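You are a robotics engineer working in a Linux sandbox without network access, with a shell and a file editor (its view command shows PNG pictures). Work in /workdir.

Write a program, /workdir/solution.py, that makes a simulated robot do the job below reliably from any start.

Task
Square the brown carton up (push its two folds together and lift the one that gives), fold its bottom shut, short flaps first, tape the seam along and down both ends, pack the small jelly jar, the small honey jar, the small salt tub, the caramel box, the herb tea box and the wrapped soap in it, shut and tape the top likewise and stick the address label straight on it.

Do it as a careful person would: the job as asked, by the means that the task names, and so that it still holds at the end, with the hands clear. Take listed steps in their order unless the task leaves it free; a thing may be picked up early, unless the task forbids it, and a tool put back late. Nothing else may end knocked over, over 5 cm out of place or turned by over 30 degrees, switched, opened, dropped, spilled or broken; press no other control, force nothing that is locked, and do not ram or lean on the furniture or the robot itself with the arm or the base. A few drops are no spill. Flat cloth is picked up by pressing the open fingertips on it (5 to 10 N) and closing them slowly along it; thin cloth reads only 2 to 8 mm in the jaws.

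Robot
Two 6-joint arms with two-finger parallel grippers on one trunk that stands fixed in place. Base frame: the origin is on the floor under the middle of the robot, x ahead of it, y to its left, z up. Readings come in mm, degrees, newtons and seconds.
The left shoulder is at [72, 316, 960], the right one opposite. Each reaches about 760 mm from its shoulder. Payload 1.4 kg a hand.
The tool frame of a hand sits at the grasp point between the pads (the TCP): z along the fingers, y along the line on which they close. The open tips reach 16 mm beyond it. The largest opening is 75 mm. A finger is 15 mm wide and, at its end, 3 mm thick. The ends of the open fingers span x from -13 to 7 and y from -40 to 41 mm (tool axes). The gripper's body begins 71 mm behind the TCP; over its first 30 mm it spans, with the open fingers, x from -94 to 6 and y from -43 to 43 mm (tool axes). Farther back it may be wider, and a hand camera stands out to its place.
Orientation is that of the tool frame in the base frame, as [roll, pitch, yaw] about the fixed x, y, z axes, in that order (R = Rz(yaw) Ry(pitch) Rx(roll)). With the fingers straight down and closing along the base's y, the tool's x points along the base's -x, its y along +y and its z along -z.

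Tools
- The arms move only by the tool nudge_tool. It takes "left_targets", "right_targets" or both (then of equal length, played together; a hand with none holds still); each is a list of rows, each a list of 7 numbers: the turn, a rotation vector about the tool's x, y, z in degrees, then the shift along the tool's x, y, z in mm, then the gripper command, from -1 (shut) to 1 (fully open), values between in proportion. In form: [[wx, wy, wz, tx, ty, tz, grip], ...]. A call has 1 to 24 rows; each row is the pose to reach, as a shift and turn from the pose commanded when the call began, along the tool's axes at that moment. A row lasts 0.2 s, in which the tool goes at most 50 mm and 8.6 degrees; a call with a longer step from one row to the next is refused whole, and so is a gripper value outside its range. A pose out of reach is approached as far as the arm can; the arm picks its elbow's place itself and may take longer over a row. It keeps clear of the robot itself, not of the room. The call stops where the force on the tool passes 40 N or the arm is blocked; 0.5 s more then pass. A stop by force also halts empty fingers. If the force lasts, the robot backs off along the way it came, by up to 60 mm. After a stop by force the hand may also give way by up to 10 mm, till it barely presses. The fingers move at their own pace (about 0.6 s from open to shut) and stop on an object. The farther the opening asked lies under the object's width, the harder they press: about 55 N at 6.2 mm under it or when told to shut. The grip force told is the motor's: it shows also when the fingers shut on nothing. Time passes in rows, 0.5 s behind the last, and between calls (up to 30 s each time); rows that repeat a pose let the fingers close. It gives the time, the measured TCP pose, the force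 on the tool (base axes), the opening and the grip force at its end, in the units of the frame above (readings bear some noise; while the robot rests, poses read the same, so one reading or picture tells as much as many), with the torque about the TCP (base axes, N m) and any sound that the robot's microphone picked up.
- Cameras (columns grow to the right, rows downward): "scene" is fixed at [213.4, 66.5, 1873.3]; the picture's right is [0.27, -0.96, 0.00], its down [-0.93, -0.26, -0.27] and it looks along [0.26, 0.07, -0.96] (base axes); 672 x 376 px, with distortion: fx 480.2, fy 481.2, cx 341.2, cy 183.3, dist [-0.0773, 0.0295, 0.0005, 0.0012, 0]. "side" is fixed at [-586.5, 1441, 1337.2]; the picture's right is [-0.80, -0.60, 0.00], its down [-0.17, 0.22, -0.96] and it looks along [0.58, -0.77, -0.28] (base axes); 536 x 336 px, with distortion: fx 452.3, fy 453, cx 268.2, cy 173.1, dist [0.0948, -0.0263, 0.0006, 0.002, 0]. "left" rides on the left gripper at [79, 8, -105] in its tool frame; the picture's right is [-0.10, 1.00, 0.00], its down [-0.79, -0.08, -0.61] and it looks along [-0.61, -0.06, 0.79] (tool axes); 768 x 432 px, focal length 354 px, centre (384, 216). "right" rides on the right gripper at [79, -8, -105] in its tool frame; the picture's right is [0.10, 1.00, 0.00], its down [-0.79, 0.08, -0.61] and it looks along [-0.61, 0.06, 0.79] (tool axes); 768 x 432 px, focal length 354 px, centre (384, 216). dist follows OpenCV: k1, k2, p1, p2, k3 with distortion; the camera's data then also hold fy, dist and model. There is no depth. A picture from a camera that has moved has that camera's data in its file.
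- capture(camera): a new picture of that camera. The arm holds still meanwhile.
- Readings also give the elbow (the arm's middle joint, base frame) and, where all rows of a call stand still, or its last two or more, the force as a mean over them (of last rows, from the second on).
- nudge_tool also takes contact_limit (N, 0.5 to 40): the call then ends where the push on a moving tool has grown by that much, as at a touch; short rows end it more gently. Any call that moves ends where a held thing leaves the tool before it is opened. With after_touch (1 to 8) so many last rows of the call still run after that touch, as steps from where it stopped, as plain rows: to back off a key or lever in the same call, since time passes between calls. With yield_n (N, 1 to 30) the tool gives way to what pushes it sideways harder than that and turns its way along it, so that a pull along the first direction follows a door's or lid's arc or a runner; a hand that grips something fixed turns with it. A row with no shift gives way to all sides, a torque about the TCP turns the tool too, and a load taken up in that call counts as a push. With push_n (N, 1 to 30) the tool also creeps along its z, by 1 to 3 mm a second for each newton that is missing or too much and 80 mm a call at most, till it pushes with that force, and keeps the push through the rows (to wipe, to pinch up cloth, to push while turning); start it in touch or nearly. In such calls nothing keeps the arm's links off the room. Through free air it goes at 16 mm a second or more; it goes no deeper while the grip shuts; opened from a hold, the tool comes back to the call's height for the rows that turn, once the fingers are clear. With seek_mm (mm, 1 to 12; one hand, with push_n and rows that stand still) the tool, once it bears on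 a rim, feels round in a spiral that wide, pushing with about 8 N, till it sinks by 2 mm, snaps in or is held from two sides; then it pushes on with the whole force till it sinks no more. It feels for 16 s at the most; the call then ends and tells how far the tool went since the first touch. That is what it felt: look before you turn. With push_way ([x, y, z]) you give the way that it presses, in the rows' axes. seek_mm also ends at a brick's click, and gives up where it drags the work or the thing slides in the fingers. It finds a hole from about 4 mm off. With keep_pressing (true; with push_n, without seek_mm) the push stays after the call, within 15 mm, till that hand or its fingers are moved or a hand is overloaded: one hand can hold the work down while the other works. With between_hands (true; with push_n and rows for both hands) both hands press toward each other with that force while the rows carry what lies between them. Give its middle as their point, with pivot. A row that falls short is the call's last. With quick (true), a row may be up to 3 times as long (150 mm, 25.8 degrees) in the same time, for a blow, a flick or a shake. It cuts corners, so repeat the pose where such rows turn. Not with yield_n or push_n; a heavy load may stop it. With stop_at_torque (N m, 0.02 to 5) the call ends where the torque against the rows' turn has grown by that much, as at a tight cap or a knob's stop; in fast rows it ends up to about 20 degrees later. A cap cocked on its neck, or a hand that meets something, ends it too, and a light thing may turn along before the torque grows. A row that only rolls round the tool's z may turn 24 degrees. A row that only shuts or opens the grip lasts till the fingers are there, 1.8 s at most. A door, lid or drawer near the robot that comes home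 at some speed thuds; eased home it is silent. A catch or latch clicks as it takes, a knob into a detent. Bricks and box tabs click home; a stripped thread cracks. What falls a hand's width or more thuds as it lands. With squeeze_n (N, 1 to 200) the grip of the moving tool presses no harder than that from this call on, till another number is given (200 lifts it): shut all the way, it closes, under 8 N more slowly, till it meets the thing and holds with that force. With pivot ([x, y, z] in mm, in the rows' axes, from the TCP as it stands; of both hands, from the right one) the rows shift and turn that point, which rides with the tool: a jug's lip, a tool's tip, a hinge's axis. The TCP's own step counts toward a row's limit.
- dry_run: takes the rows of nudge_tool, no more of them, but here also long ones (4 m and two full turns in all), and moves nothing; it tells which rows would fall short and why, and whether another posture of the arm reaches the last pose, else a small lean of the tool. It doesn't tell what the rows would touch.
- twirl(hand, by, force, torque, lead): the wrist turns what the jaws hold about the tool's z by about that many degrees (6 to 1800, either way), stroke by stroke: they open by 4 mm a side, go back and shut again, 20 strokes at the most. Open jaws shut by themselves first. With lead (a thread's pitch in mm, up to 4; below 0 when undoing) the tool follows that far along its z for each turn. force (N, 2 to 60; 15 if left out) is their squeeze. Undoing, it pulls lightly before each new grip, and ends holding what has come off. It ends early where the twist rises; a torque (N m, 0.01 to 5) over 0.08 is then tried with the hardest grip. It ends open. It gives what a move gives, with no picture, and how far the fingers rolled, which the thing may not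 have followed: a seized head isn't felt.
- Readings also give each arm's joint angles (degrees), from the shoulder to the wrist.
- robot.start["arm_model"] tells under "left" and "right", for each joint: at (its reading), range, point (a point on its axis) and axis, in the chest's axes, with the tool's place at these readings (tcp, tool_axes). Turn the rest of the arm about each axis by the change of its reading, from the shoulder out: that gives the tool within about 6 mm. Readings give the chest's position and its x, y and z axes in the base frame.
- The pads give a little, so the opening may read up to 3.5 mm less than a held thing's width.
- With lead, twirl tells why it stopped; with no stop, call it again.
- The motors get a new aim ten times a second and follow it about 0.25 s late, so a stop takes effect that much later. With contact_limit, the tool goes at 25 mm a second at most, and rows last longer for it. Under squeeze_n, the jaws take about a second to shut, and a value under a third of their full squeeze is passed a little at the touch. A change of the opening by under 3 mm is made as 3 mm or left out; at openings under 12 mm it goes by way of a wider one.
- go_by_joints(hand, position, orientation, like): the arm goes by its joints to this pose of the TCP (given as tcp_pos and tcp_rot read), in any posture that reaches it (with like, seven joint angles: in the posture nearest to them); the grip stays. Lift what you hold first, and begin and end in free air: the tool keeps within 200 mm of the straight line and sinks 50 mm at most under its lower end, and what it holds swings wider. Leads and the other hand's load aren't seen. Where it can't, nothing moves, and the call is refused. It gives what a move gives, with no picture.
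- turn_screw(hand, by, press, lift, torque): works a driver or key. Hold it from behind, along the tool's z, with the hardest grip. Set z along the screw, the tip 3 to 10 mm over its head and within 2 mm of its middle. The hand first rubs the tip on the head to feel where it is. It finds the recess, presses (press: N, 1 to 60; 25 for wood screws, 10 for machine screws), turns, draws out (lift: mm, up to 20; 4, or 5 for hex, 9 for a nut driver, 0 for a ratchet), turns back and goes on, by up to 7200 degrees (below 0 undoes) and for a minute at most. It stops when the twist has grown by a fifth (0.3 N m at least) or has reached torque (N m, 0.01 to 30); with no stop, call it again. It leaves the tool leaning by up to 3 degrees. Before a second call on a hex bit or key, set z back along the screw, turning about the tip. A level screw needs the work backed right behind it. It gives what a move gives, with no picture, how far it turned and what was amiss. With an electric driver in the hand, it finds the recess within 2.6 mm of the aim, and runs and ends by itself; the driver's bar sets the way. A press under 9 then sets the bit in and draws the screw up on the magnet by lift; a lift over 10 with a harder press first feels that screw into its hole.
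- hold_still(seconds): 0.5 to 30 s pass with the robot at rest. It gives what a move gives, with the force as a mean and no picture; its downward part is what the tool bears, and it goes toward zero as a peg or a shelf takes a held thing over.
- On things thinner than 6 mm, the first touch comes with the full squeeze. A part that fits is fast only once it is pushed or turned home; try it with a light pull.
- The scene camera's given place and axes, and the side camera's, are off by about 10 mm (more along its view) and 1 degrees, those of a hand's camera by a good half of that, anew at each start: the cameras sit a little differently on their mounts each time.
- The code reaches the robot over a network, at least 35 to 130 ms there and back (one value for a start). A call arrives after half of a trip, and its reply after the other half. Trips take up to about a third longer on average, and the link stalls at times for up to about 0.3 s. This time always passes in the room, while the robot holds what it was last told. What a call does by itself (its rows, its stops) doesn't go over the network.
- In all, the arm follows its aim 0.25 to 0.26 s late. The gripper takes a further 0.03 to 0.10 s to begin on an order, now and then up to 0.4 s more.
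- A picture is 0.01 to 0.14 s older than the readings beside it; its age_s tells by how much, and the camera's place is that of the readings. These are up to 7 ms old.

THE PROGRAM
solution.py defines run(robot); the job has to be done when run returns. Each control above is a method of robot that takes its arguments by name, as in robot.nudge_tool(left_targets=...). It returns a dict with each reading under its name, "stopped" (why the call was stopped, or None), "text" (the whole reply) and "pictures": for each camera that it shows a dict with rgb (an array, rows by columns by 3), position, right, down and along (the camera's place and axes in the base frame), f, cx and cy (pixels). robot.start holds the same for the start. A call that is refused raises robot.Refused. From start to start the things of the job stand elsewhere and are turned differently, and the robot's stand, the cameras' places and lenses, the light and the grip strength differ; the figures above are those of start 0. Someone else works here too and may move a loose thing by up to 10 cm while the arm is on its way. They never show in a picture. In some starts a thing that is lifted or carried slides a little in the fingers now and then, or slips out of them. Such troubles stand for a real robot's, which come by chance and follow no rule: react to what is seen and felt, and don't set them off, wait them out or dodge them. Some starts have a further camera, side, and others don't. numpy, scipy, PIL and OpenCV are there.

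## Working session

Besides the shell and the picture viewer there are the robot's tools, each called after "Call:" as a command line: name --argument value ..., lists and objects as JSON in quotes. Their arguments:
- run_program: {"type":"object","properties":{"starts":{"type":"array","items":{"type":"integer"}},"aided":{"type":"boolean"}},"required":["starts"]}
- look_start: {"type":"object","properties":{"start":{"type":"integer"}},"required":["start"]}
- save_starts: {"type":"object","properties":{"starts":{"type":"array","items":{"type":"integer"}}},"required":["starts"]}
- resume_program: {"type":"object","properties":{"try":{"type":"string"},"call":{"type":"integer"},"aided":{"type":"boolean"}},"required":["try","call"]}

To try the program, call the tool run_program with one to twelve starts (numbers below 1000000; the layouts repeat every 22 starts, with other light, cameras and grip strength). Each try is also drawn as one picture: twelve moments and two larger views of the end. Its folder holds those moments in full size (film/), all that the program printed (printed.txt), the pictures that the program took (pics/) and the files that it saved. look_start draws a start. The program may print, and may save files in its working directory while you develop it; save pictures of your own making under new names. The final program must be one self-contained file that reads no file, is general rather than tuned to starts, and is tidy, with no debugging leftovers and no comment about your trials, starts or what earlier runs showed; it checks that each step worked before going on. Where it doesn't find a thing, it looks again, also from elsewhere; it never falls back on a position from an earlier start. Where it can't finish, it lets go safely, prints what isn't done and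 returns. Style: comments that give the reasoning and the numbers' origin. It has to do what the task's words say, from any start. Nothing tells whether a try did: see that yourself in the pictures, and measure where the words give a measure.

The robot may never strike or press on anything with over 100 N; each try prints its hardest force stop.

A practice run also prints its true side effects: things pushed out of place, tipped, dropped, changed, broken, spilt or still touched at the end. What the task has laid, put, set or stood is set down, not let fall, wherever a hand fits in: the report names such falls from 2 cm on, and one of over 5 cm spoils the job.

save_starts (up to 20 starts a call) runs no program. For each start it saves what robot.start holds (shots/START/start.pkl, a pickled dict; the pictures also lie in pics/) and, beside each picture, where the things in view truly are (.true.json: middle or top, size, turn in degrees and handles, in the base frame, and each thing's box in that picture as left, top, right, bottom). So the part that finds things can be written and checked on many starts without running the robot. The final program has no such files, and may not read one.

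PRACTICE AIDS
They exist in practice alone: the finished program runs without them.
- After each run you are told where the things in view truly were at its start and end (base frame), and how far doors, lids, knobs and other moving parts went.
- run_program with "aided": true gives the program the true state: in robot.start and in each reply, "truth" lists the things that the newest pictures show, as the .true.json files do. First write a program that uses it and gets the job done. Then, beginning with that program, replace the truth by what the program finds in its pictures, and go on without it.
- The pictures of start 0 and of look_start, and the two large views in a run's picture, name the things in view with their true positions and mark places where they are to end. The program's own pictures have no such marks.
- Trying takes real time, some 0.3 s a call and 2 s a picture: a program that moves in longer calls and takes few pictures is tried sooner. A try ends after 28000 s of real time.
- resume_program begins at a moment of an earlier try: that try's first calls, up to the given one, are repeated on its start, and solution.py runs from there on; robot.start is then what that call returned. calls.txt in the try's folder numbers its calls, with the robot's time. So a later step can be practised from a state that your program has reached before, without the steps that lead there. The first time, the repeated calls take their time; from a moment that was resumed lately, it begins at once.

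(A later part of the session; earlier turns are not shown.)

View /workdir/v/a.png

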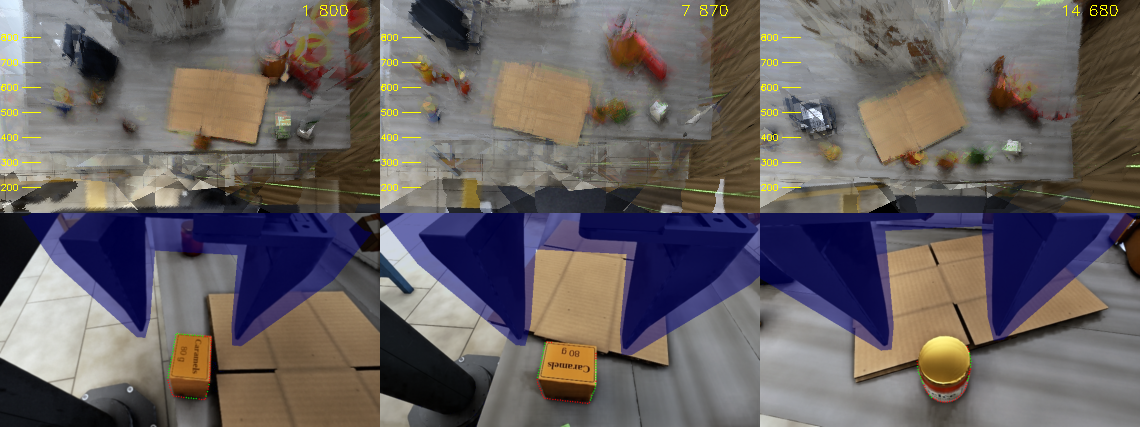

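```bash
cd /workdir; cat src/a_geom.py src/b_arm.py
```

```text
import cv2
import numpy as np
from scipy.spatial.transform import Rotation

# =====================================================================================
# Geometry. Lengths are in mm, angles in degrees, forces in N, all in the base frame.
# =====================================================================================
X, Y, Z = np.eye(3)
LEVEL = np.array([1.0, 1.0, 0.0])
TABLE = 720.0  # height of the packing table


class Failed(Exception):
    """A step could not be done or did not take."""


def V(*a):
    return np.array(a, float)


def norm(v):
    return np.linalg.norm(v, axis=-1)


def unit(v):
    return np.asarray(v, float) / norm(v)[..., None]


def cosd(a):
    return np.cos(np.radians(a))


def sind(a):
    return np.sin(np.radians(a))


def wrap(a, period=360):
    return (a + period / 2) % period - period / 2


def heading(v):
    return np.degrees(np.arctan2(v[..., 1], v[..., 0]))


def toward(az):
    return np.stack([cosd(az), sind(az), 0 * np.asarray(az, float)], -1)


def rv(x):
    return Rotation.from_rotvec(np.radians(x)).as_matrix()


def rot(axis, deg):
    return rv(unit(axis) * deg)


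def rotvec(R):
    return np.degrees(Rotation.from_matrix(R).as_rotvec())


def frame(z, y):
    """Tool axes with the fingers along z, closing as nearly along y as can be."""
    z = unit(z)
    y = unit(y - z * (y @ z))
    return np.c_[np.cross(y, z), y, z]


def tool(fwd=0, side=0, spin=0, yaw=0):
    """Fingers down, spun about themselves, then tips leant left, then ahead, then all yawed."""
    return rot(Z, yaw) @ rot(Y, -fwd) @ rot(X, side) @ rot(Z, spin) @ frame(-Z, Y)


def leaning(tilt, az, camera):
    """Fingers `tilt` off the vertical with their tips toward heading az, the camera toward the other heading."""
    z = toward(az) * sind(tilt) - Z * cosd(tilt)
    return frame(z, np.cross(z, toward(camera) + Z * (toward(camera) @ z) / cosd(tilt)))


def block(middle, half, axes=np.eye(3)):
    return np.asarray(middle, float), np.asarray(half, float), axes


def block_distance(points, box):
    d = abs((points - box[0]) @ box[2]) - box[1]
    return norm(np.maximum(d, 0)) + np.minimum(d.max(-1), 0)


def distance(points, blocks):
    return np.min([block_distance(points, box) for box in blocks], 0)


def corners(box):
    signs = np.array([(i, j, k) for i in (-1, 1) for j in (-1, 1) for k in (-1, 1)])
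    return box[0] + (signs * box[1]) @ box[2].T


def drum(middle, radius, z0, z1):
    ring = toward(np.arange(0, 360, 18)) * radius + middle * LEVEL
    return np.r_[ring + Z * z0, ring + Z * z1]


# =====================================================================================
# The arms. Link lengths and joint ranges are those of robot.start["arm_model"].
# `side` is -1 for the left arm and +1 for the right one, which is its mirror image.
# =====================================================================================
SHOULDER, UPPER, FORE, WRIST, FORE_BEND = 20.0, 264.0, 252.2, 74.0, 13.77
TCP = V(44, 0, 166.3)  # from the wrist's centre, in tool axes
Q_LO, Q_HI = V(-148, -88, 2, -88, 2, -118), V(173, 118, 175, 88, 178, 118)
TIP = V(-3, 0, 16)  # the end of the shut fingers


def base(side):
    return V(60, -300 * side, 960)


def forward(side, q):
    """TCP, tool axes and the skeleton for joint angles q[..., 6]."""
    u = toward(side * q[..., 0])
    n = np.cross(Z, u)

    def ray(elevation):
        return cosd(elevation)[..., None] * u + sind(elevation)[..., None] * Z

    e = 90 - q[..., 1]
    S = base(side) + SHOULDER * u
    E = S + UPPER * ray(e)
    P = E + FORE * ray(e - q[..., 2] + FORE_BEND)
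    d = ray(e - q[..., 2] - q[..., 3])
    W = P + WRIST * d
    x5 = np.cross(n, d)
    a5, a6 = side * (q[..., 4:5] - 90), side * q[..., 5:6]
    y5, z = n * cosd(a5) + d * sind(a5), d * cosd(a5) - n * sind(a5)
    R = np.stack([x5 * cosd(a6) + y5 * sind(a6), y5 * cosd(a6) - x5 * sind(a6), z], -1)
    return W + R @ TCP, R, (S, E, P, W, n, x5)


def inverse(side, p, R):
    """Joint angles (elbow up) and their margin to the nearest limit, below 0 if out of reach."""
    def dot(a, b):
        return (a * b).sum(-1)

    w = p - R @ TCP - base(side)
    az = heading(w)
    u = toward(az)
    n, z = np.cross(Z, u), R[..., 2]
    e = np.degrees(np.arctan2(z[..., 2], dot(z, u)))
    e = np.where(e > 90, e - 360, e)
    d = cosd(e)[..., None] * u + sind(e)[..., None] * Z
    x5 = np.cross(n, d)
    a5 = np.degrees(np.arctan2(-dot(n, z), dot(d, z)))
    a6 = np.degrees(np.arctan2(-dot(x5, R[..., 1]), dot(x5, R[..., 0])))
    r, h = dot(w, u) - SHOULDER - WRIST * cosd(e), w[..., 2] - WRIST * sind(e)
    span = np.hypot(r, h)
    bend = np.degrees(np.arccos(np.clip((span ** 2 - UPPER ** 2 - FORE ** 2) / (2 * UPPER * FORE), -1, 1)))
    e1 = np.degrees(np.arctan2(h, r) + np.arctan2(FORE * sind(bend), UPPER + FORE * cosd(bend)))
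    q = np.stack([side * az, 90 - e1, bend + FORE_BEND, wrap(e1 - bend - FORE_BEND - e),
                  90 + side * a5, side * a6], -1)
    # A nearly straight elbow may flip over, so the last 20 degrees count as out of reach.
    elbow = bend - 20 - np.maximum(0, span - UPPER - FORE)
    return q, np.minimum(np.minimum(q - Q_LO, Q_HI - q).min(-1), elbow)


def joint_axes(side, q):
    p, R, (S, E, P, W, n, x5) = forward(side, q)
    return np.array([side * Z, n, n, n, side * x5, side * R[:, 2]]), np.array([base(side), S, E, P, W, W]), p, R


def lever(side, q, point):
    """Joint torques (N m) per newton at a point given in tool axes: 6 x 3."""
    axes, origins, p, R = joint_axes(side, q)
    return np.cross(axes, (p + R @ point - origins) / 1000)


def own_weight(side, q):
    """Joint torques from the links' weight. The masses are rough: only the pattern matters."""
    axes, o, _, R = joint_axes(side, q)
    torque = np.zeros(6)
    for kg, middle, k in ((1.2, (o[1] + o[2]) / 2, 2), (1.0, (o[2] + o[3]) / 2, 3),
                          (0.5, (o[3] + o[4]) / 2, 4), (0.8, o[4] + R @ V(10, 0, 60), 6)):
        torque[:k] += np.cross(axes[:k], (middle - o[:k]) / 1000) @ (-9.81 * kg * Z)
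    return torque


FINGER_ENDS = [0, 1, 2, 9, 10, 11]  # the balls of hand_balls that are meant to touch things
HAND_BALLS = 24


def hand_balls(side, gap):
    """Balls (x, y, z, radius) that cover the fingers, their flared roots, the body and the camera."""
    g, balls = gap / 2, []
    for k in (1, -1):
        balls += [(-3, k * (g + 2), 10, 5), (-5, k * (g + 4), -3, 8), (-8, k * (g + 7), -20, 12),
                  (-25, k * (g + 8), -35, 13), (-8, k * (g + 12), -47, 15), (-42, k * (g + 12), -54, 15),
                  (-76, k * (g + 12), -56, 15), (-14, k * 25, -72, 20), (-74, k * 25, -72, 20)]
    balls += [(-44, 0, -100, 32), (-44, 0, -135, 32), (-44, 0, -166, 34),
              (82, -8 * side, -108, 20), (10, 0, -135, 8), (45, 0, -128, 8)]
    return np.array(balls, float)


def arm_balls(side, q, gap, held=None):
    """Middles and radii of balls that cover the hand, the links and what the hand holds."""
    p, R, (S, E, P, W, _, x5) = forward(side, q)
    own = hand_balls(side, gap) if held is None else np.r_[hand_balls(side, gap), held]
    links = [W - 70 * x5, (W + P) / 2 - 30 * x5] + [P + (E - P) * t for t in (0, .2, .4, .6, .8, 1)] \
        + [E + (S - E) * t for t in (.2, .4, .6)]
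    middles = np.concatenate([p[..., None, :] + np.einsum('...ij,kj->...ki', R, own[:, :3]),
                              np.stack(links, -2)], -2)
    return middles, np.r_[own[:, 3], 40, 38, 38, 36, 36, 36, 42, 52, 42, 36, 36]


# =====================================================================================
# Driving the arms. The joints are springs around their command, so a push is made by
# commanding the deflection that it needs, and is felt as the deflection that is left.
# =====================================================================================
STIFFNESS = V(80, 80, 80, 10, 10, 10)  # N m per radian
STICTION = V(.25, .6, .55, .42, .42, .42)  # degrees that a joint stops short of its command
PLAY = V(.1, .07, .03, .05, .06, .06)  # degrees that a link trails its motor

# An arm's error against its readings: joint offsets, flex (degrees per N m), the shift and
# the tilt of its foot, the shift and the turn of its camera. Usual values and their spread:
OFFSET, FLEX, FOOT, TILT, CAM_SHIFT, CAM_TURN = (slice(0, 6), slice(6, 12), slice(12, 15), slice(15, 17),
                                                 slice(17, 20), slice(20, 23))
USUAL_ERROR = np.r_[0, -.5, .5, 0, 0, 0, [.08] * 3, [.65] * 3, 0, 0, 1, 0, -.8, [0] * 6]
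ERROR_SPREAD = np.r_[.8, 1, 1, 2.3, 2, 2, [.04] * 3, [.3] * 3, 3, 3, 2, .3, .3, [5] * 3, [.5] * 3]


def opening(mm):
    """The gripper command for this gap."""
    return mm / 37.5 - 1


class Arm:
    def __init__(self, bot, name):
        self.bot, self.name, self.side = bot, name, -1 if name == 'left' else 1
        self.usual, self.spread = USUAL_ERROR.copy(), ERROR_SPREAD.copy()
        self.error = self.usual.copy()
        # The readings are true to some mm with the hand upright over the middle of its work.
        self.home_q = inverse(self.side, V(450, -200 * self.side, 780), tool())[0]
        self.home_torque = own_weight(self.side, self.home_q)
        self.load = None  # the weight in hand (N) and its middle in tool axes
        self.held = None  # balls that cover the thing in hand
        self.grip, self.push, self.lag = 1.0, None, np.zeros(6)
        self.recalibrate()
        self.resync()

    @property
    def gap(self):
        return self.bot.reading[self.name + '_finger_gap']

    def joints(self):
        """The motors' angles, from the pose reading, which has the finer steps."""
        r = self.bot.reading
        R = Rotation.from_euler('xyz', r[self.name + '_tcp_rot'], degrees=True).as_matrix()
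        return inverse(self.side, V(*r[self.name + '_tcp_pos']), R)[0]

    def foot(self, error):
        """The tilt and the shift that take the ideal arm to the real one."""
        T = rv(np.r_[error[TILT], 0])
        bent = self.home_q + error[OFFSET] + error[FLEX] * self.home_torque
        return T, forward(self.side, self.home_q)[0] + error[FOOT] - T @ forward(self.side, bent)[0]

    def recalibrate(self):
        self.tilt, self.shift = self.foot(self.error)
        self.bias = self.error[OFFSET] + self.error[FLEX] * self.home_torque

    def resync(self):
        """After a stop, the controller's command is where the arm stands."""
        q = self.joints()
        self.push, self.lag = None, np.zeros(6)
        self.command, self.goal, self.aim = q + self.deflection(q, None), q, self.pose()

    def burden(self, q, push):
        """Joint torques from the load in hand and from the push (force, point) being made."""
        torque = np.zeros(6)
        if self.load:
            torque -= lever(self.side, q, self.load[1]) @ Z * self.load[0]
        if push is not None:
            torque -= lever(self.side, q, push[1]) @ push[0]
        return torque

    def deflection(self, q, push):
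        return -np.degrees(self.burden(q, push) / STIFFNESS)

    def torque(self, q, push=None):
        return own_weight(self.side, q) + self.burden(q, push)

    def real(self, q, push=None):
        """The true pose at these motor angles."""
        p, R, _ = forward(self.side, q + self.error[OFFSET] + self.error[FLEX] * self.torque(q, push))
        return self.tilt @ p + self.shift, self.tilt @ R

    def pose(self):
        return self.real(self.joints() - PLAY * self.lag / STICTION, self.push)

    def at(self, point):
        p, R = self.pose()
        return p + R @ point

    def reach(self, p, R):
        """Motor angles for true poses, without the change of flex, and their margin to the limits."""
        q, margin = inverse(self.side, (p - self.shift) @ self.tilt, self.tilt.T @ R)
        q = q - self.bias
        return q, np.minimum(margin, np.minimum(q - Q_LO, Q_HI - q).min(-1))

    def motors(self, p, R, push=None):
        q, margin = self.reach(p, R)
        return q - self.error[FLEX] * (self.torque(q, push) - self.home_torque), margin

    def balls(self, q=None, gap=None):
        q = self.goal if q is None else q
        middles, radii = arm_balls(self.side, q + self.bias, (self.grip + 1) * 37.5 if gap is None else gap, self.held)
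        return middles @ self.tilt.T + self.shift, radii

    def detours(self, q):
        """q itself, and postures near it with the hand drawn up, back or out."""
        p, R, _ = forward(self.side, q)
        out = unit((p - base(self.side)) * LEVEL)
        aside = np.cross(out, Z) * self.side
        found = [q]
        for d in (Z * 50, Z * 100, Z * 170, -R[:, 2] * 50, -R[:, 2] * 100, Z * 90 - out * 70, Z * 150 - out * 120,
                  Z * 110 + aside * 110):
            x = q
            for _ in range(4):  # damped least squares, in which a degree counts as 1.2 mm
                axes, origins, p1, R1 = joint_axes(self.side, x)
                M = np.c_[np.radians(np.cross(axes, p1 - origins)), axes * 1.2]
                x = x + np.linalg.solve(M @ M.T + 0.5 * np.eye(6), M @ np.r_[p + d - p1, rotvec(R @ R1.T) * 1.2])
                x = np.clip(x, np.maximum(Q_LO + 6, V(-180, -180, 40, -180, -180, -180)), Q_HI - 6)
            found.append(x)
        return np.array(found)

    def felt(self, point=TIP):
        """The force that the hand exerts at this point of the tool."""
        q = self.joints()
        torque = np.radians(self.command - q - self.deflection(q, None)) * STIFFNESS
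        trust = 1 / (np.radians(STICTION) * STIFFNESS)
        return np.linalg.lstsq(lever(self.side, q, point) * trust[:, None], torque * trust, rcond=None)[0]

    def plan(self, ways, point=0 * X, step=44, turn=7.8, rows=None, by_joints=False):
        """Rows along waypoints (where `point` of the tool goes, tool axes, grip, push there).

        What a waypoint leaves out, or gives as None, stays as it was.
        """
        (p0, R0), grip, push, out = self.aim, self.grip, self.push, []
        for way in ways:
            to, R, new_grip, force = (*way, None, None, None)[:4]
            R = R0 if R is None else R
            start = p0 + R0 @ point
            to = start if to is None else to
            p, spin = to - R @ point, rotvec(R0.T @ R)
            grip = grip if new_grip is None else new_grip
            before = 0 * X if push is None else push[0]
            push = push if force is None else (force, point if point.any() else TIP)
            (qa, _), (qb, margin) = self.motors(p0, R0), self.motors(p, R)
            if margin < -8:
                raise Failed(f'the {self.name} hand cannot reach {to.round()}')
            count = rows or max(1, int(np.ceil(max(norm(to - start) / step, norm(p - p0) / step, norm(spin) / turn,
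                                                   abs(qb - qa).max() / turn * by_joints))))
            for t in np.arange(1, count + 1) / count:
                now = None if push is None else (before + (push[0] - before) * t, push[1])
                Rt = R0 @ rv(spin * t)
                q = qa + (qb - qa) * t if by_joints else self.motors(start + (to - start) * t - Rt @ point, Rt, now)[0]
                out.append((q, grip, now, (p, R)))
            p0, R0 = p, R
        return out


class Bot:
    def __init__(self, robot):
        self.robot, self.reading = robot, robot.start
        self.left, self.right = self.arms = Arm(self, 'left'), Arm(self, 'right')
        self.scene_error = np.zeros(6)
        self.heard = ''
        # The plate that carries both shoulders; the controller refuses to come near it.
        self.room = [block((42, 0, 872), (140, 430, 38))]
        self.things = []

    def other(self, arm):
        return self.right if arm is self.left else self.left

    def call(self, name, **arguments):
        reply = getattr(self.robot, name)(**arguments)
        if 'left_tcp_pos' in reply:
            self.reading = reply
        self.heard += ' '.join(line for line in reply['text'].split('\n') if 'heard' in line)
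        return reply

    def look(self, arm=None):
        """A new picture from this hand, or from the scene camera."""
        name = arm.name if arm else 'scene'
        return View(self.call('capture', camera=name)['pictures'][name], self, arm)

    def play(self, plans, **options):
        """Plays the arms' rows together. Tells whether they ran to their end."""
        count = max(map(len, plans.values()))
        commands = {}
        for arm, plan in plans.items():
            commands[arm] = []
            for q, grip, push, aim in plan + plan[-1:] * (count - len(plan)):
                arm.lag = np.clip(arm.lag + q - arm.goal, -STICTION, STICTION)
                command = np.clip(q + arm.deflection(q, push) + arm.lag * (1 + PLAY / STICTION), Q_LO + 1.5, Q_HI - 1.5)
                command[2] = max(command[2], FORE_BEND + 16)
                commands[arm].append((command, grip))
                arm.goal, arm.grip, arm.push, arm.aim = q, grip, push, aim
        rows, last = {arm: [] for arm in plans}, {arm: arm.command for arm in plans}
        for i in range(count):
            parts = 1  # a row may go 50 mm and 8.6 degrees
            for arm in plans:
                p, R, _ = forward(arm.side, np.array([last[arm], commands[arm][i][0]]))
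                parts = max(parts, int(np.ceil(max(norm(p[1] - p[0]) / 46, norm(rotvec(R[0].T @ R[1])) / 8))))
            for arm in plans:
                q, grip = commands[arm][i]
                rows[arm] += [(last[arm] + (q - last[arm]) * j / parts, grip) for j in range(1, parts + 1)]
                last[arm] = q
        for i in range(0, len(rows[arm]), 24):
            targets = {}
            for arm in plans:
                p0, R0, _ = forward(arm.side, arm.command)
                chunk = rows[arm][i:i + 24]
                p, R, _ = forward(arm.side, np.array([q for q, _ in chunk]))
                targets[arm.name + '_targets'] = np.c_[rotvec(R0.T @ R), (p - p0) @ R0, [g for _, g in chunk]].tolist()
                arm.command = chunk[-1][0]
            reply = self.call('nudge_tool', **targets, **options)
            short = [arm for arm in plans
                     if reply['stopped'] or any(k.startswith(arm.name) and 'out of reach' in k for k in reply)]
            for arm in short:
                arm.resync()
            if short:
                return False
        return True

    def move(self, arm, to=None, R=None, grip=None, force=None, **how):
        return self.play({arm: arm.plan([(to, R, grip, force)], **how)})

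    def move_both(self, left, right, **how):
        """Both hands go to their waypoints in step."""
        ways = dict(zip(self.arms, (left, right)))
        how.setdefault('rows', max(len(arm.plan([way], **how)) for arm, way in ways.items()))
        return self.play({arm: arm.plan([way], **how) for arm, way in ways.items()})

    def obstacles(self, *spared):
        return self.room + [b for t in self.things if t not in spared and t.x is not None for b in t.blocks()]

    def clearance(self, arm, q, gap, blocks, touching=False, other=None):
        """How near the arm comes to anything at q[..., 6]. The finger ends may be meant to touch."""
        middles, radii = arm.balls(q, gap)
        d = middles[..., 2] - TABLE
        for box in blocks:
            d = np.minimum(d, block_distance(middles, box))
        if touching:
            d[..., FINGER_ENDS] = 99
        for middle, radius in zip(*(other or self.other(arm).balls())):
            d = np.minimum(d, norm(middles - middle) - radius - 10)
        return (d - radii).min(-1)

    def rate(self, arm, tcps, Rs, gap, blocks, room=20, **how):
        """Merit of hand poses [choice, step]: their clearance up to `room` mm and their margin up to 15 degrees."""
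        q, margin = arm.reach(tcps, np.broadcast_to(Rs, tcps.shape + (3,)))
        merit = np.minimum(margin.min(-1), 15) - 100 * (margin.min(-1) < 2)
        within = merit > -50
        merit[within] += np.minimum(self.clearance(arm, q[within], gap, blocks, True, **how).min(-1), room)
        return merit

    def route(self, arm, to, R, grip=None, point=0 * X, spared=()):
        """Rows to a pose, by way of the two detours that keep best clear of everything (30 mm if they can)."""
        grip = arm.grip if grip is None else grip
        gap, blocks = (max(grip, arm.grip) + 1) * 37.5, self.obstacles(*spared)
        goal, margin = arm.reach(to - R @ point, R)
        if margin < -5:
            raise Failed(f'the {arm.name} hand cannot reach {to.round()}')

        def cost(qa, qb, count):
            q = qa[..., None, :] + (qb - qa)[..., None, :] * np.linspace(0, 1, count)[:, None]
            p, Rs, _ = forward(arm.side, q)
            turn = np.arccos(np.clip(((Rs[..., 1:, :, :] * Rs[..., :-1, :, :]).sum((-1, -2)) - 1) / 2, -1, 1))
            rows = np.maximum(norm(np.diff(p, axis=-2)) / 44, np.degrees(turn) / 7.8).sum(-1)
            near = np.maximum(0, 30 - self.clearance(arm, q, gap, blocks))
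            return rows * (1 + (near ** 2 / 60 + 3 * np.maximum(0, near - 24)).mean(-1)) + 0.3 * (rows > 0.01)

        outs, ins = arm.detours(arm.reach(*arm.aim)[0]), arm.detours(goal)
        total = cost(outs[0], outs, 5)[:, None] + cost(outs[:, None], ins[None], 12) + cost(ins, goal, 5)
        i, j = np.unravel_index(total.argmin(), total.shape)
        ways = [arm.real(q) for q in [outs[i]] * bool(i) + [ins[j]] * bool(j)] + [(to - R @ point, R)]
        return arm.plan([(*way, grip, 0 * X) for way in ways], by_joints=True)

    def go(self, arm, to, R, grip=None, **how):
        if not self.play({arm: self.route(arm, to, R, grip, **how)}):
            raise Failed(f'the {arm.name} arm was stopped on its way')
```

```bash
cd /workdir; cat src/c_see.py
```

```text
# =====================================================================================
# Seeing. Things are unions of convex parts, and their outlines are fitted to colour edges.
# The same fit, with the arms' errors set free, calibrates the arms and the cameras.
# =====================================================================================
FULL = 190  # colour classes are kept as bytes, with room for a third more than a full match


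class View:
    """One picture, scaled so that the grey table reads (1, 1, 1), and its camera's place."""

    def __init__(self, picture, bot, arm=None):
        self.K = np.array([[picture['f'], 0, picture['cx']],
                           [0, picture.get('fy', picture['f']), picture['cy']], [0, 0, 1.0]])
        raw = np.asarray(picture['rgb'], np.uint8)
        if picture.get('dist') is not None:
            raw = cv2.undistort(raw, self.K, np.asarray(picture['dist'], float))
        self.raw, self.arm, self.maps = raw, arm, {}
        u, _, vt = np.linalg.svd(np.c_[picture['right'], picture['down'], picture['along']])
        self.told = np.asarray(picture['position'], float), u @ vt
        self.postures = [(a, a.joints(), a.gap) for a in bot.arms]
        if arm:
            q = arm.joints()
            self.q, self.gap, self.torque = q - PLAY * arm.lag / STICTION, arm.gap, arm.torque(q, arm.push)
            p, R, _ = forward(arm.side, q)
            self.mount = R.T @ (self.told[0] - p), R.T @ self.told[1]
        self.error = arm.error if arm else bot.scene_error
        self.place()
        self.grey = self.table_grey()

    @property
    def rgb(self):
        return cv2.GaussianBlur(self.raw.astype(np.float32), (0, 0), 0.7) / self.grey

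    def pose(self, error):
        if not self.arm:
            return self.told[0] + error[:3], rv(error[3:]) @ self.told[1]
        p, R, _ = forward(self.arm.side, self.q + error[OFFSET] + error[FLEX] * self.torque)
        T, shift = self.arm.foot(error)
        return T @ (p + R @ (self.mount[0] + error[CAM_SHIFT])) + shift, T @ R @ rv(error[CAM_TURN]) @ self.mount[1]

    def place(self):
        """Takes up the present calibration, and marks what the robot itself hides."""
        self.eye, self.axes = self.pose(self.error)
        self.hidden = np.where(self.raw.max(-1) == 0, 1, 0).astype(np.uint8)
        for arm, q, gap in self.postures:
            middles, radii = arm.balls(q, gap)
            skip = HAND_BALLS if arm is self.arm else 0
            for pixel, depth, r in zip(*self.project(middles[skip:]), radii[skip:]):
                if depth > 1.5 * r and abs(pixel).max() < 3000:
                    cv2.circle(self.hidden, tuple(map(int, pixel)), int(self.K[0, 0] * (r + 10) / depth), 1, -1)
        if self.arm:
            g = self.gap / 2
            finger = [(7, g - 2, 19), (7, g + 5, 19), (-12, g - 2, 17), (-26, g - 2, -20), (-92, g - 2, -50),
                      (8, g + 32, -50), (8, g + 32, -72), (8, g - 2, -72)]
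            slides = [(x, y, z) for x in (8, -94) for y in (-g - 30, g + 30) for z in (-60, -72)]
            for part in (V(*finger), V(*finger) * V(1, -1, 1), V(*slides)):
                Q = (part - self.mount[0] - self.error[CAM_SHIFT]) @ self.mount[1] @ self.K.T
                fill(self.hidden, Q[:, :2] / Q[:, 2:])

    def project(self, points):
        Q = (points - self.eye) @ self.axes @ self.K.T
        return Q[..., :2] / np.maximum(Q[..., 2:], 1), Q[..., 2]

    def ray(self, pixels):
        return np.c_[pixels, np.ones(len(pixels))] @ np.linalg.inv(self.K).T @ self.axes.T

    def sample(self, image, points):
        """The picture's values at these points, and which of the points are in sight."""
        pixels, depth = self.project(points)
        height, width = self.hidden.shape
        u, v = np.rint(np.clip(pixels, -1, 2000)).astype(int).T
        u, v = u.T, v.T
        seen = (depth > 30) & (u >= 0) & (v >= 0) & (u < width) & (v < height)
        u, v = u * seen, v * seen
        return image[v, u], seen & (self.hidden[v, u] == 0)

    def table_grey(self):
        x, y = np.meshgrid(np.arange(330, 760, 8.0), np.arange(-540, 640, 8.0))
        rgb, seen = self.sample(self.raw, np.c_[x.ravel(), y.ravel(), np.full(x.size, TABLE)])
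        rgb = (rgb[seen] if seen.sum() > 150 else self.raw[::8, ::8].reshape(-1, 3)) + 1.0
        dull = rgb[(np.ptp(rgb, axis=1) < 0.22 * rgb.max(1)) & (rgb.max(1) > 50)]
        return np.median(dull if len(dull) > 30 else rgb, 0).astype(np.float32)

    def map(self, colour):
        """How well each pixel fits a colour class, from 0 to FULL."""
        if colour not in self.maps:
            r, g, b = np.moveaxis(self.rgb, -1, 0)
            total = r + g + b + 0.3  # the constant keeps the grain of dark pixels out
            self.maps[colour] = (FULL * colour((r - b) / total, (2 * g - r - b) / total, total / 3.3)).astype(np.uint8)
        return self.maps[colour]


def sightings(views, colour, points):
    """The sum of a colour class over the views that show each point, and their number."""
    samples = [view.sample(view.map(colour), points) for view in views]
    return sum(value * seen / FULL for value, seen in samples), sum(seen for _, seen in samples)


def fill(image, pixels):
    hull = cv2.convexHull(np.clip(pixels * 4, -30000, 30000).astype(np.int32))
    cv2.fillConvexPoly(image, hull, 1, shift=2)


def ramp(x, zero, one):
    return np.clip((x - zero) / (one - zero), 0, 1)


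class Thing:
    """Something to be seen: x holds its pose, `spread` how far a fit may expect to move each entry."""
    spread = V(25, 25, 15)

    def __init__(self, name, colour, x=None):
        self.name, self.colour, self.x = name, colour, x
        self.support = 0.0  # the share of its visible outline that the last fit found
        self.found = 0  # the number of outline points that it found

    @property
    def p(self):
        return V(self.x[0], self.x[1], TABLE)

    def parts(self, x):
        raise NotImplementedError

    def bulk(self):
        """The parts that can hide other things."""
        return self.parts(self.x)

    def confirm(self, views, others, pose):
        """Fits the outline from this pose on, and tells whether enough of it was there."""
        self.x = pose if self.x is None else np.r_[pose, self.x[3:]]
        fit(views, [self], others, reaches=(12, 8, 5, 3))
        return self.support > 0.45 and self.found > 15


def outline(view, thing, others):
    """Points every 5 px on the thing's outline: the corners they lie between, pixels, normals."""
    shape = view.hidden.shape
    own, hidden = np.zeros(shape, np.uint8), view.hidden.copy()
    for other in others:
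        if other is not thing and other.x is not None:
            for part in other.bulk():
                pixels, depth = view.project(part)
                if depth.min() > 20:
                    fill(hidden, pixels + 3 * unit(pixels - pixels.mean(0)))
    rows, first = [], 0
    for part in thing.parts(thing.x):
        pixels, depth = view.project(part)
        if depth.min() > 20:
            fill(own, pixels)
            hull = cv2.convexHull(pixels.astype(np.float32), returnPoints=False)[:, 0]
            for i, j in zip(hull, np.roll(hull, -1)):
                edge = pixels[j] - pixels[i]
                count = min(int(norm(edge) / 5 + 0.6), 200)
                if count:
                    t = (np.arange(count) + 0.5) / count
                    normal = unit(V(edge[1], -edge[0]))
                    # Even steps in the picture are uneven along the edge itself.
                    rows.append(np.c_[np.full((count, 2), (first + i, first + j)),
                                      t * depth[i] / (t * depth[i] + (1 - t) * depth[j]),
                                      pixels[i] + t[:, None] * edge, np.tile(normal, (count, 1))])
        first += len(part)
    rows = np.concatenate(rows) if rows else np.zeros((0, 7))
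    rows = rows[(rows[:, 3:5] > 6).all(1) & (rows[:, 3:5] < V(*shape[::-1]) - 7).all(1)]
    u, v = np.rint(rows[:, 3:5] + 2.5 * rows[:, 5:]).astype(int).T
    return rows[(own[v, u] == 0) & (hidden[v, u] == 0)], hidden


def find_edges(image, hidden, rows, reach):
    """For each outline point, how far out along its normal the colour steps down, and how much."""
    half = max(2.0, reach / 3)
    steps = np.arange(-reach - half, reach + half + 0.01, half / 4)
    grid = (rows[:, None, 3:5] + rows[:, None, 5:] * steps[:, None]).astype(np.float32)
    values = cv2.remap(image, grid[..., 0], grid[..., 1], cv2.INTER_LINEAR)
    blind = cv2.remap(hidden, grid[..., 0], grid[..., 1], cv2.INTER_NEAREST, borderValue=1)
    window = np.lib.stride_tricks.sliding_window_view
    drop = window(values, 9, 1) @ V(1, 1, 1, 1, 0, -1, -1, -1, -1) / (4 * FULL) * (window(blind, 9, 1).max(-1) == 0)
    steps = steps[4:-4]
    k = (drop * (1 - 0.3 * abs(steps) / reach)).argmax(1)
    i, inner = np.arange(len(k)), k.clip(1, len(steps) - 2)
    a, b, c = drop[i, inner - 1], drop[i, inner], drop[i, inner + 1]
    offset = steps[inner] + half / 4 * np.clip(0.5 * (a - c) / np.minimum(a - 2 * b + c, -1e-6), -1, 1)
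    return offset, b * (k == inner)


SCENE_SPREAD = V(8, 8, 15, 0.8, 0.8, 0.8)  # the scene camera is told to about 10 mm and 1 degree
SHAKE = V(1, 1, 1, 0.15, 0.15, 0.15)  # what calibration leaves of one picture's own error


def fit(views, things, others=(), reaches=(12, 8, 5, 3, 3), calibrate=False, spread=None):
    """Gauss-Newton fit of the things' poses, with the edges searched ever nearer (px)."""
    cameras = {v.arm: v.error for v in views} if calibrate else {}
    errors = list(cameras.values())
    shakes = [np.zeros(6) for _ in views]
    for t in things:
        t.x = np.array(t.x, float)
    unknown = errors + [t.x for t in things] + shakes
    sigma = np.concatenate([arm.spread if arm else SCENE_SPREAD for arm in cameras]
                           + [t.spread if spread is None else spread for t in things] + [SHAKE] * len(views))
    first = dict(zip(map(id, unknown), np.cumsum([0] + [len(u) for u in unknown])))
    prior = np.concatenate([arm.usual if arm else np.zeros(6) for arm in cameras] + unknown[len(errors):])

    def columns(u):
        return slice(first[id(u)], first[id(u)] + len(u))

    for reach in reaches:
        H, g = np.diag(sigma ** -2.0), (prior - np.concatenate(unknown)) / sigma ** 2
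        points = [np.concatenate(t.parts(t.x)) for t in things]
        slopes = [np.stack([(np.concatenate(t.parts(t.x + 0.1 * d)) - P) / 0.1 for d in np.eye(len(t.x))], -1)
                  for t, P in zip(things, points)]
        counts = np.zeros((len(things), 2))
        for view, shake in zip(views, shakes):
            eye, axes = view.pose(view.error)
            view.eye, view.axes = eye + shake[:3], rv(shake[3:]) @ axes
            if calibrate:
                moved = [view.pose(view.error + 0.01 * d) for d in np.eye(len(view.error))]
                sway = np.array([np.r_[e - eye, rotvec(a @ axes.T)] for e, a in moved]).T / 0.01
            for thing, P, dP, count in zip(things, points, slopes, counts):
                rows, hidden = outline(view, thing, others)
                if len(rows) < 3:
                    continue
                zoom = view.K[0, 0] / norm(thing.p - view.eye)  # px per mm
                offset, drop = find_edges(view.map(thing.colour), hidden, rows, max(3, reach * min(1, 1.5 * zoom)))
                i, j, t = rows[:, 0].astype(int), rows[:, 1].astype(int), rows[:, 2:3]
                sight = P[i] * (1 - t) + P[j] * t - view.eye
                n = rows[:, 5:]
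                pull = np.c_[n, -(n * rows[:, 3:5]).sum(1)] @ view.K @ view.axes.T / (sight @ view.axes[:, 2:])
                J = np.zeros((len(rows), len(prior)))
                J[:, columns(thing.x)] = np.einsum('ni,nik->nk', pull, dP[i] * (1 - t[..., None]) + dP[j] * t[..., None])
                J[:, columns(shake)] = -np.c_[pull, np.radians(np.cross(sight, pull))]
                if calibrate:
                    J[:, columns(view.error)] = J[:, columns(shake)] @ sway
                scale = max(1.0, reach / 3)
                weight = ramp(drop, 0.15, 0.45) / (scale ** 2 + offset ** 2)
                H += J.T @ (J * weight[:, None])
                g += J.T @ (weight * offset)
                count += ((drop > 0.2) & (abs(offset) < 2)).sum(), len(rows)
        step = np.linalg.solve(H, g)
        for u in unknown:
            u += step[columns(u)]
    for arm in filter(None, cameras):
        arm.recalibrate()
    for view in views:
        view.eye, view.axes = view.pose(view.error)
    doubt = np.sqrt(np.diag(np.linalg.inv(H)))
    for thing, (found, tried) in zip(things, counts):
        thing.found, thing.support, thing.doubt = int(found), found / max(tried, 1), doubt[columns(thing.x)]


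def search(views, probes, xs, ys, yaws, taken=()):
    """Scores poses on a grid by probes: groups of (points in the thing's axes, colour, wanted 1 or 0).

    Each group gives the mean agreement over all sightings of its points; the worst group counts most.
    """
    poses = np.stack(np.meshgrid(xs, ys, yaws, indexing='ij'), -1).reshape(-1, 3).astype(float)
    score = np.ones(len(poses))
    for box in taken:
        score *= block_distance(poses * LEVEL + Z * box[0][2], box) > 12
    alive = np.nonzero(score)[0]
    for points, colour, wanted in probes if len(alive) else ():
        for some in np.array_split(alive, len(alive) // 8000 + 1):
            along = toward(poses[some, 2])[:, None]
            world = (poses[some, None] * LEVEL + along * points[:, :1]
                     + np.cross(Z, along) * points[:, 1:2] + Z * (TABLE + points[:, 2:]))
            total, count = (a.sum(1) for a in sightings(views, colour, world))
            score[some] *= (total if wanted else count - total) / (count + 0.3 * len(points))
        keep = score[alive] > 0.25 * score[alive].max()
        score[alive[~keep]] = 0
        alive = alive[keep]
        if not len(alive):
            break
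    return poses, score


def grid(xs, ys, zs):
    return np.stack(np.meshgrid(xs, ys, zs, indexing='ij'), -1).reshape(-1, 3).astype(float)


def find_mount(arm, views):
    """Where the camera sits on the hand, from the two open fingertips.

    They are what stays dark in all pictures. Their ends lie at (4.3, +-39, 16) in tool axes.
    """
    grey = np.max([v.rgb.mean(-1) for v in views], 0)
    dark = (grey < 0.5 * (np.percentile(grey[300:350, 150:620], 20) + np.median(grey[110:150, 220:550])))
    count, labels = cv2.connectedComponents(dark.astype(np.uint8))
    tips = []
    for x0, x1 in ((220, 384), (384, 550)):
        finger = np.bincount(labels[260:300, x0:x1].ravel(), minlength=count + 1)[1:].argmax() + 1
        ys, xs = np.nonzero(labels[:, x0:x1] == finger)
        if len(ys):
            tips.append((x0 + xs[ys <= ys.min() + 2].mean(), ys.min() - 1.0, 1))
    if len(tips) == 2:
        view = views[0]
        rays = unit(V(*tips) @ np.linalg.inv(view.K).T @ view.mount[1].T)
        across = [np.eye(3) - np.outer(r, r) for r in rays]
        ends = [V(4.3, k * (view.gap / 2 + 1.5), 16) for k in (-1, 1)]
        eye = np.linalg.solve(sum(across), sum(A @ e for A, e in zip(across, ends)))
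        if norm(eye - view.mount[0]) < 40 and max(norm(A @ (e - eye)) for A, e in zip(across, ends)) < 1.5:
            arm.error[CAM_SHIFT] = arm.usual[CAM_SHIFT] = eye - view.mount[0]
            arm.spread[CAM_SHIFT] = 0.7
            return True
    return False
```

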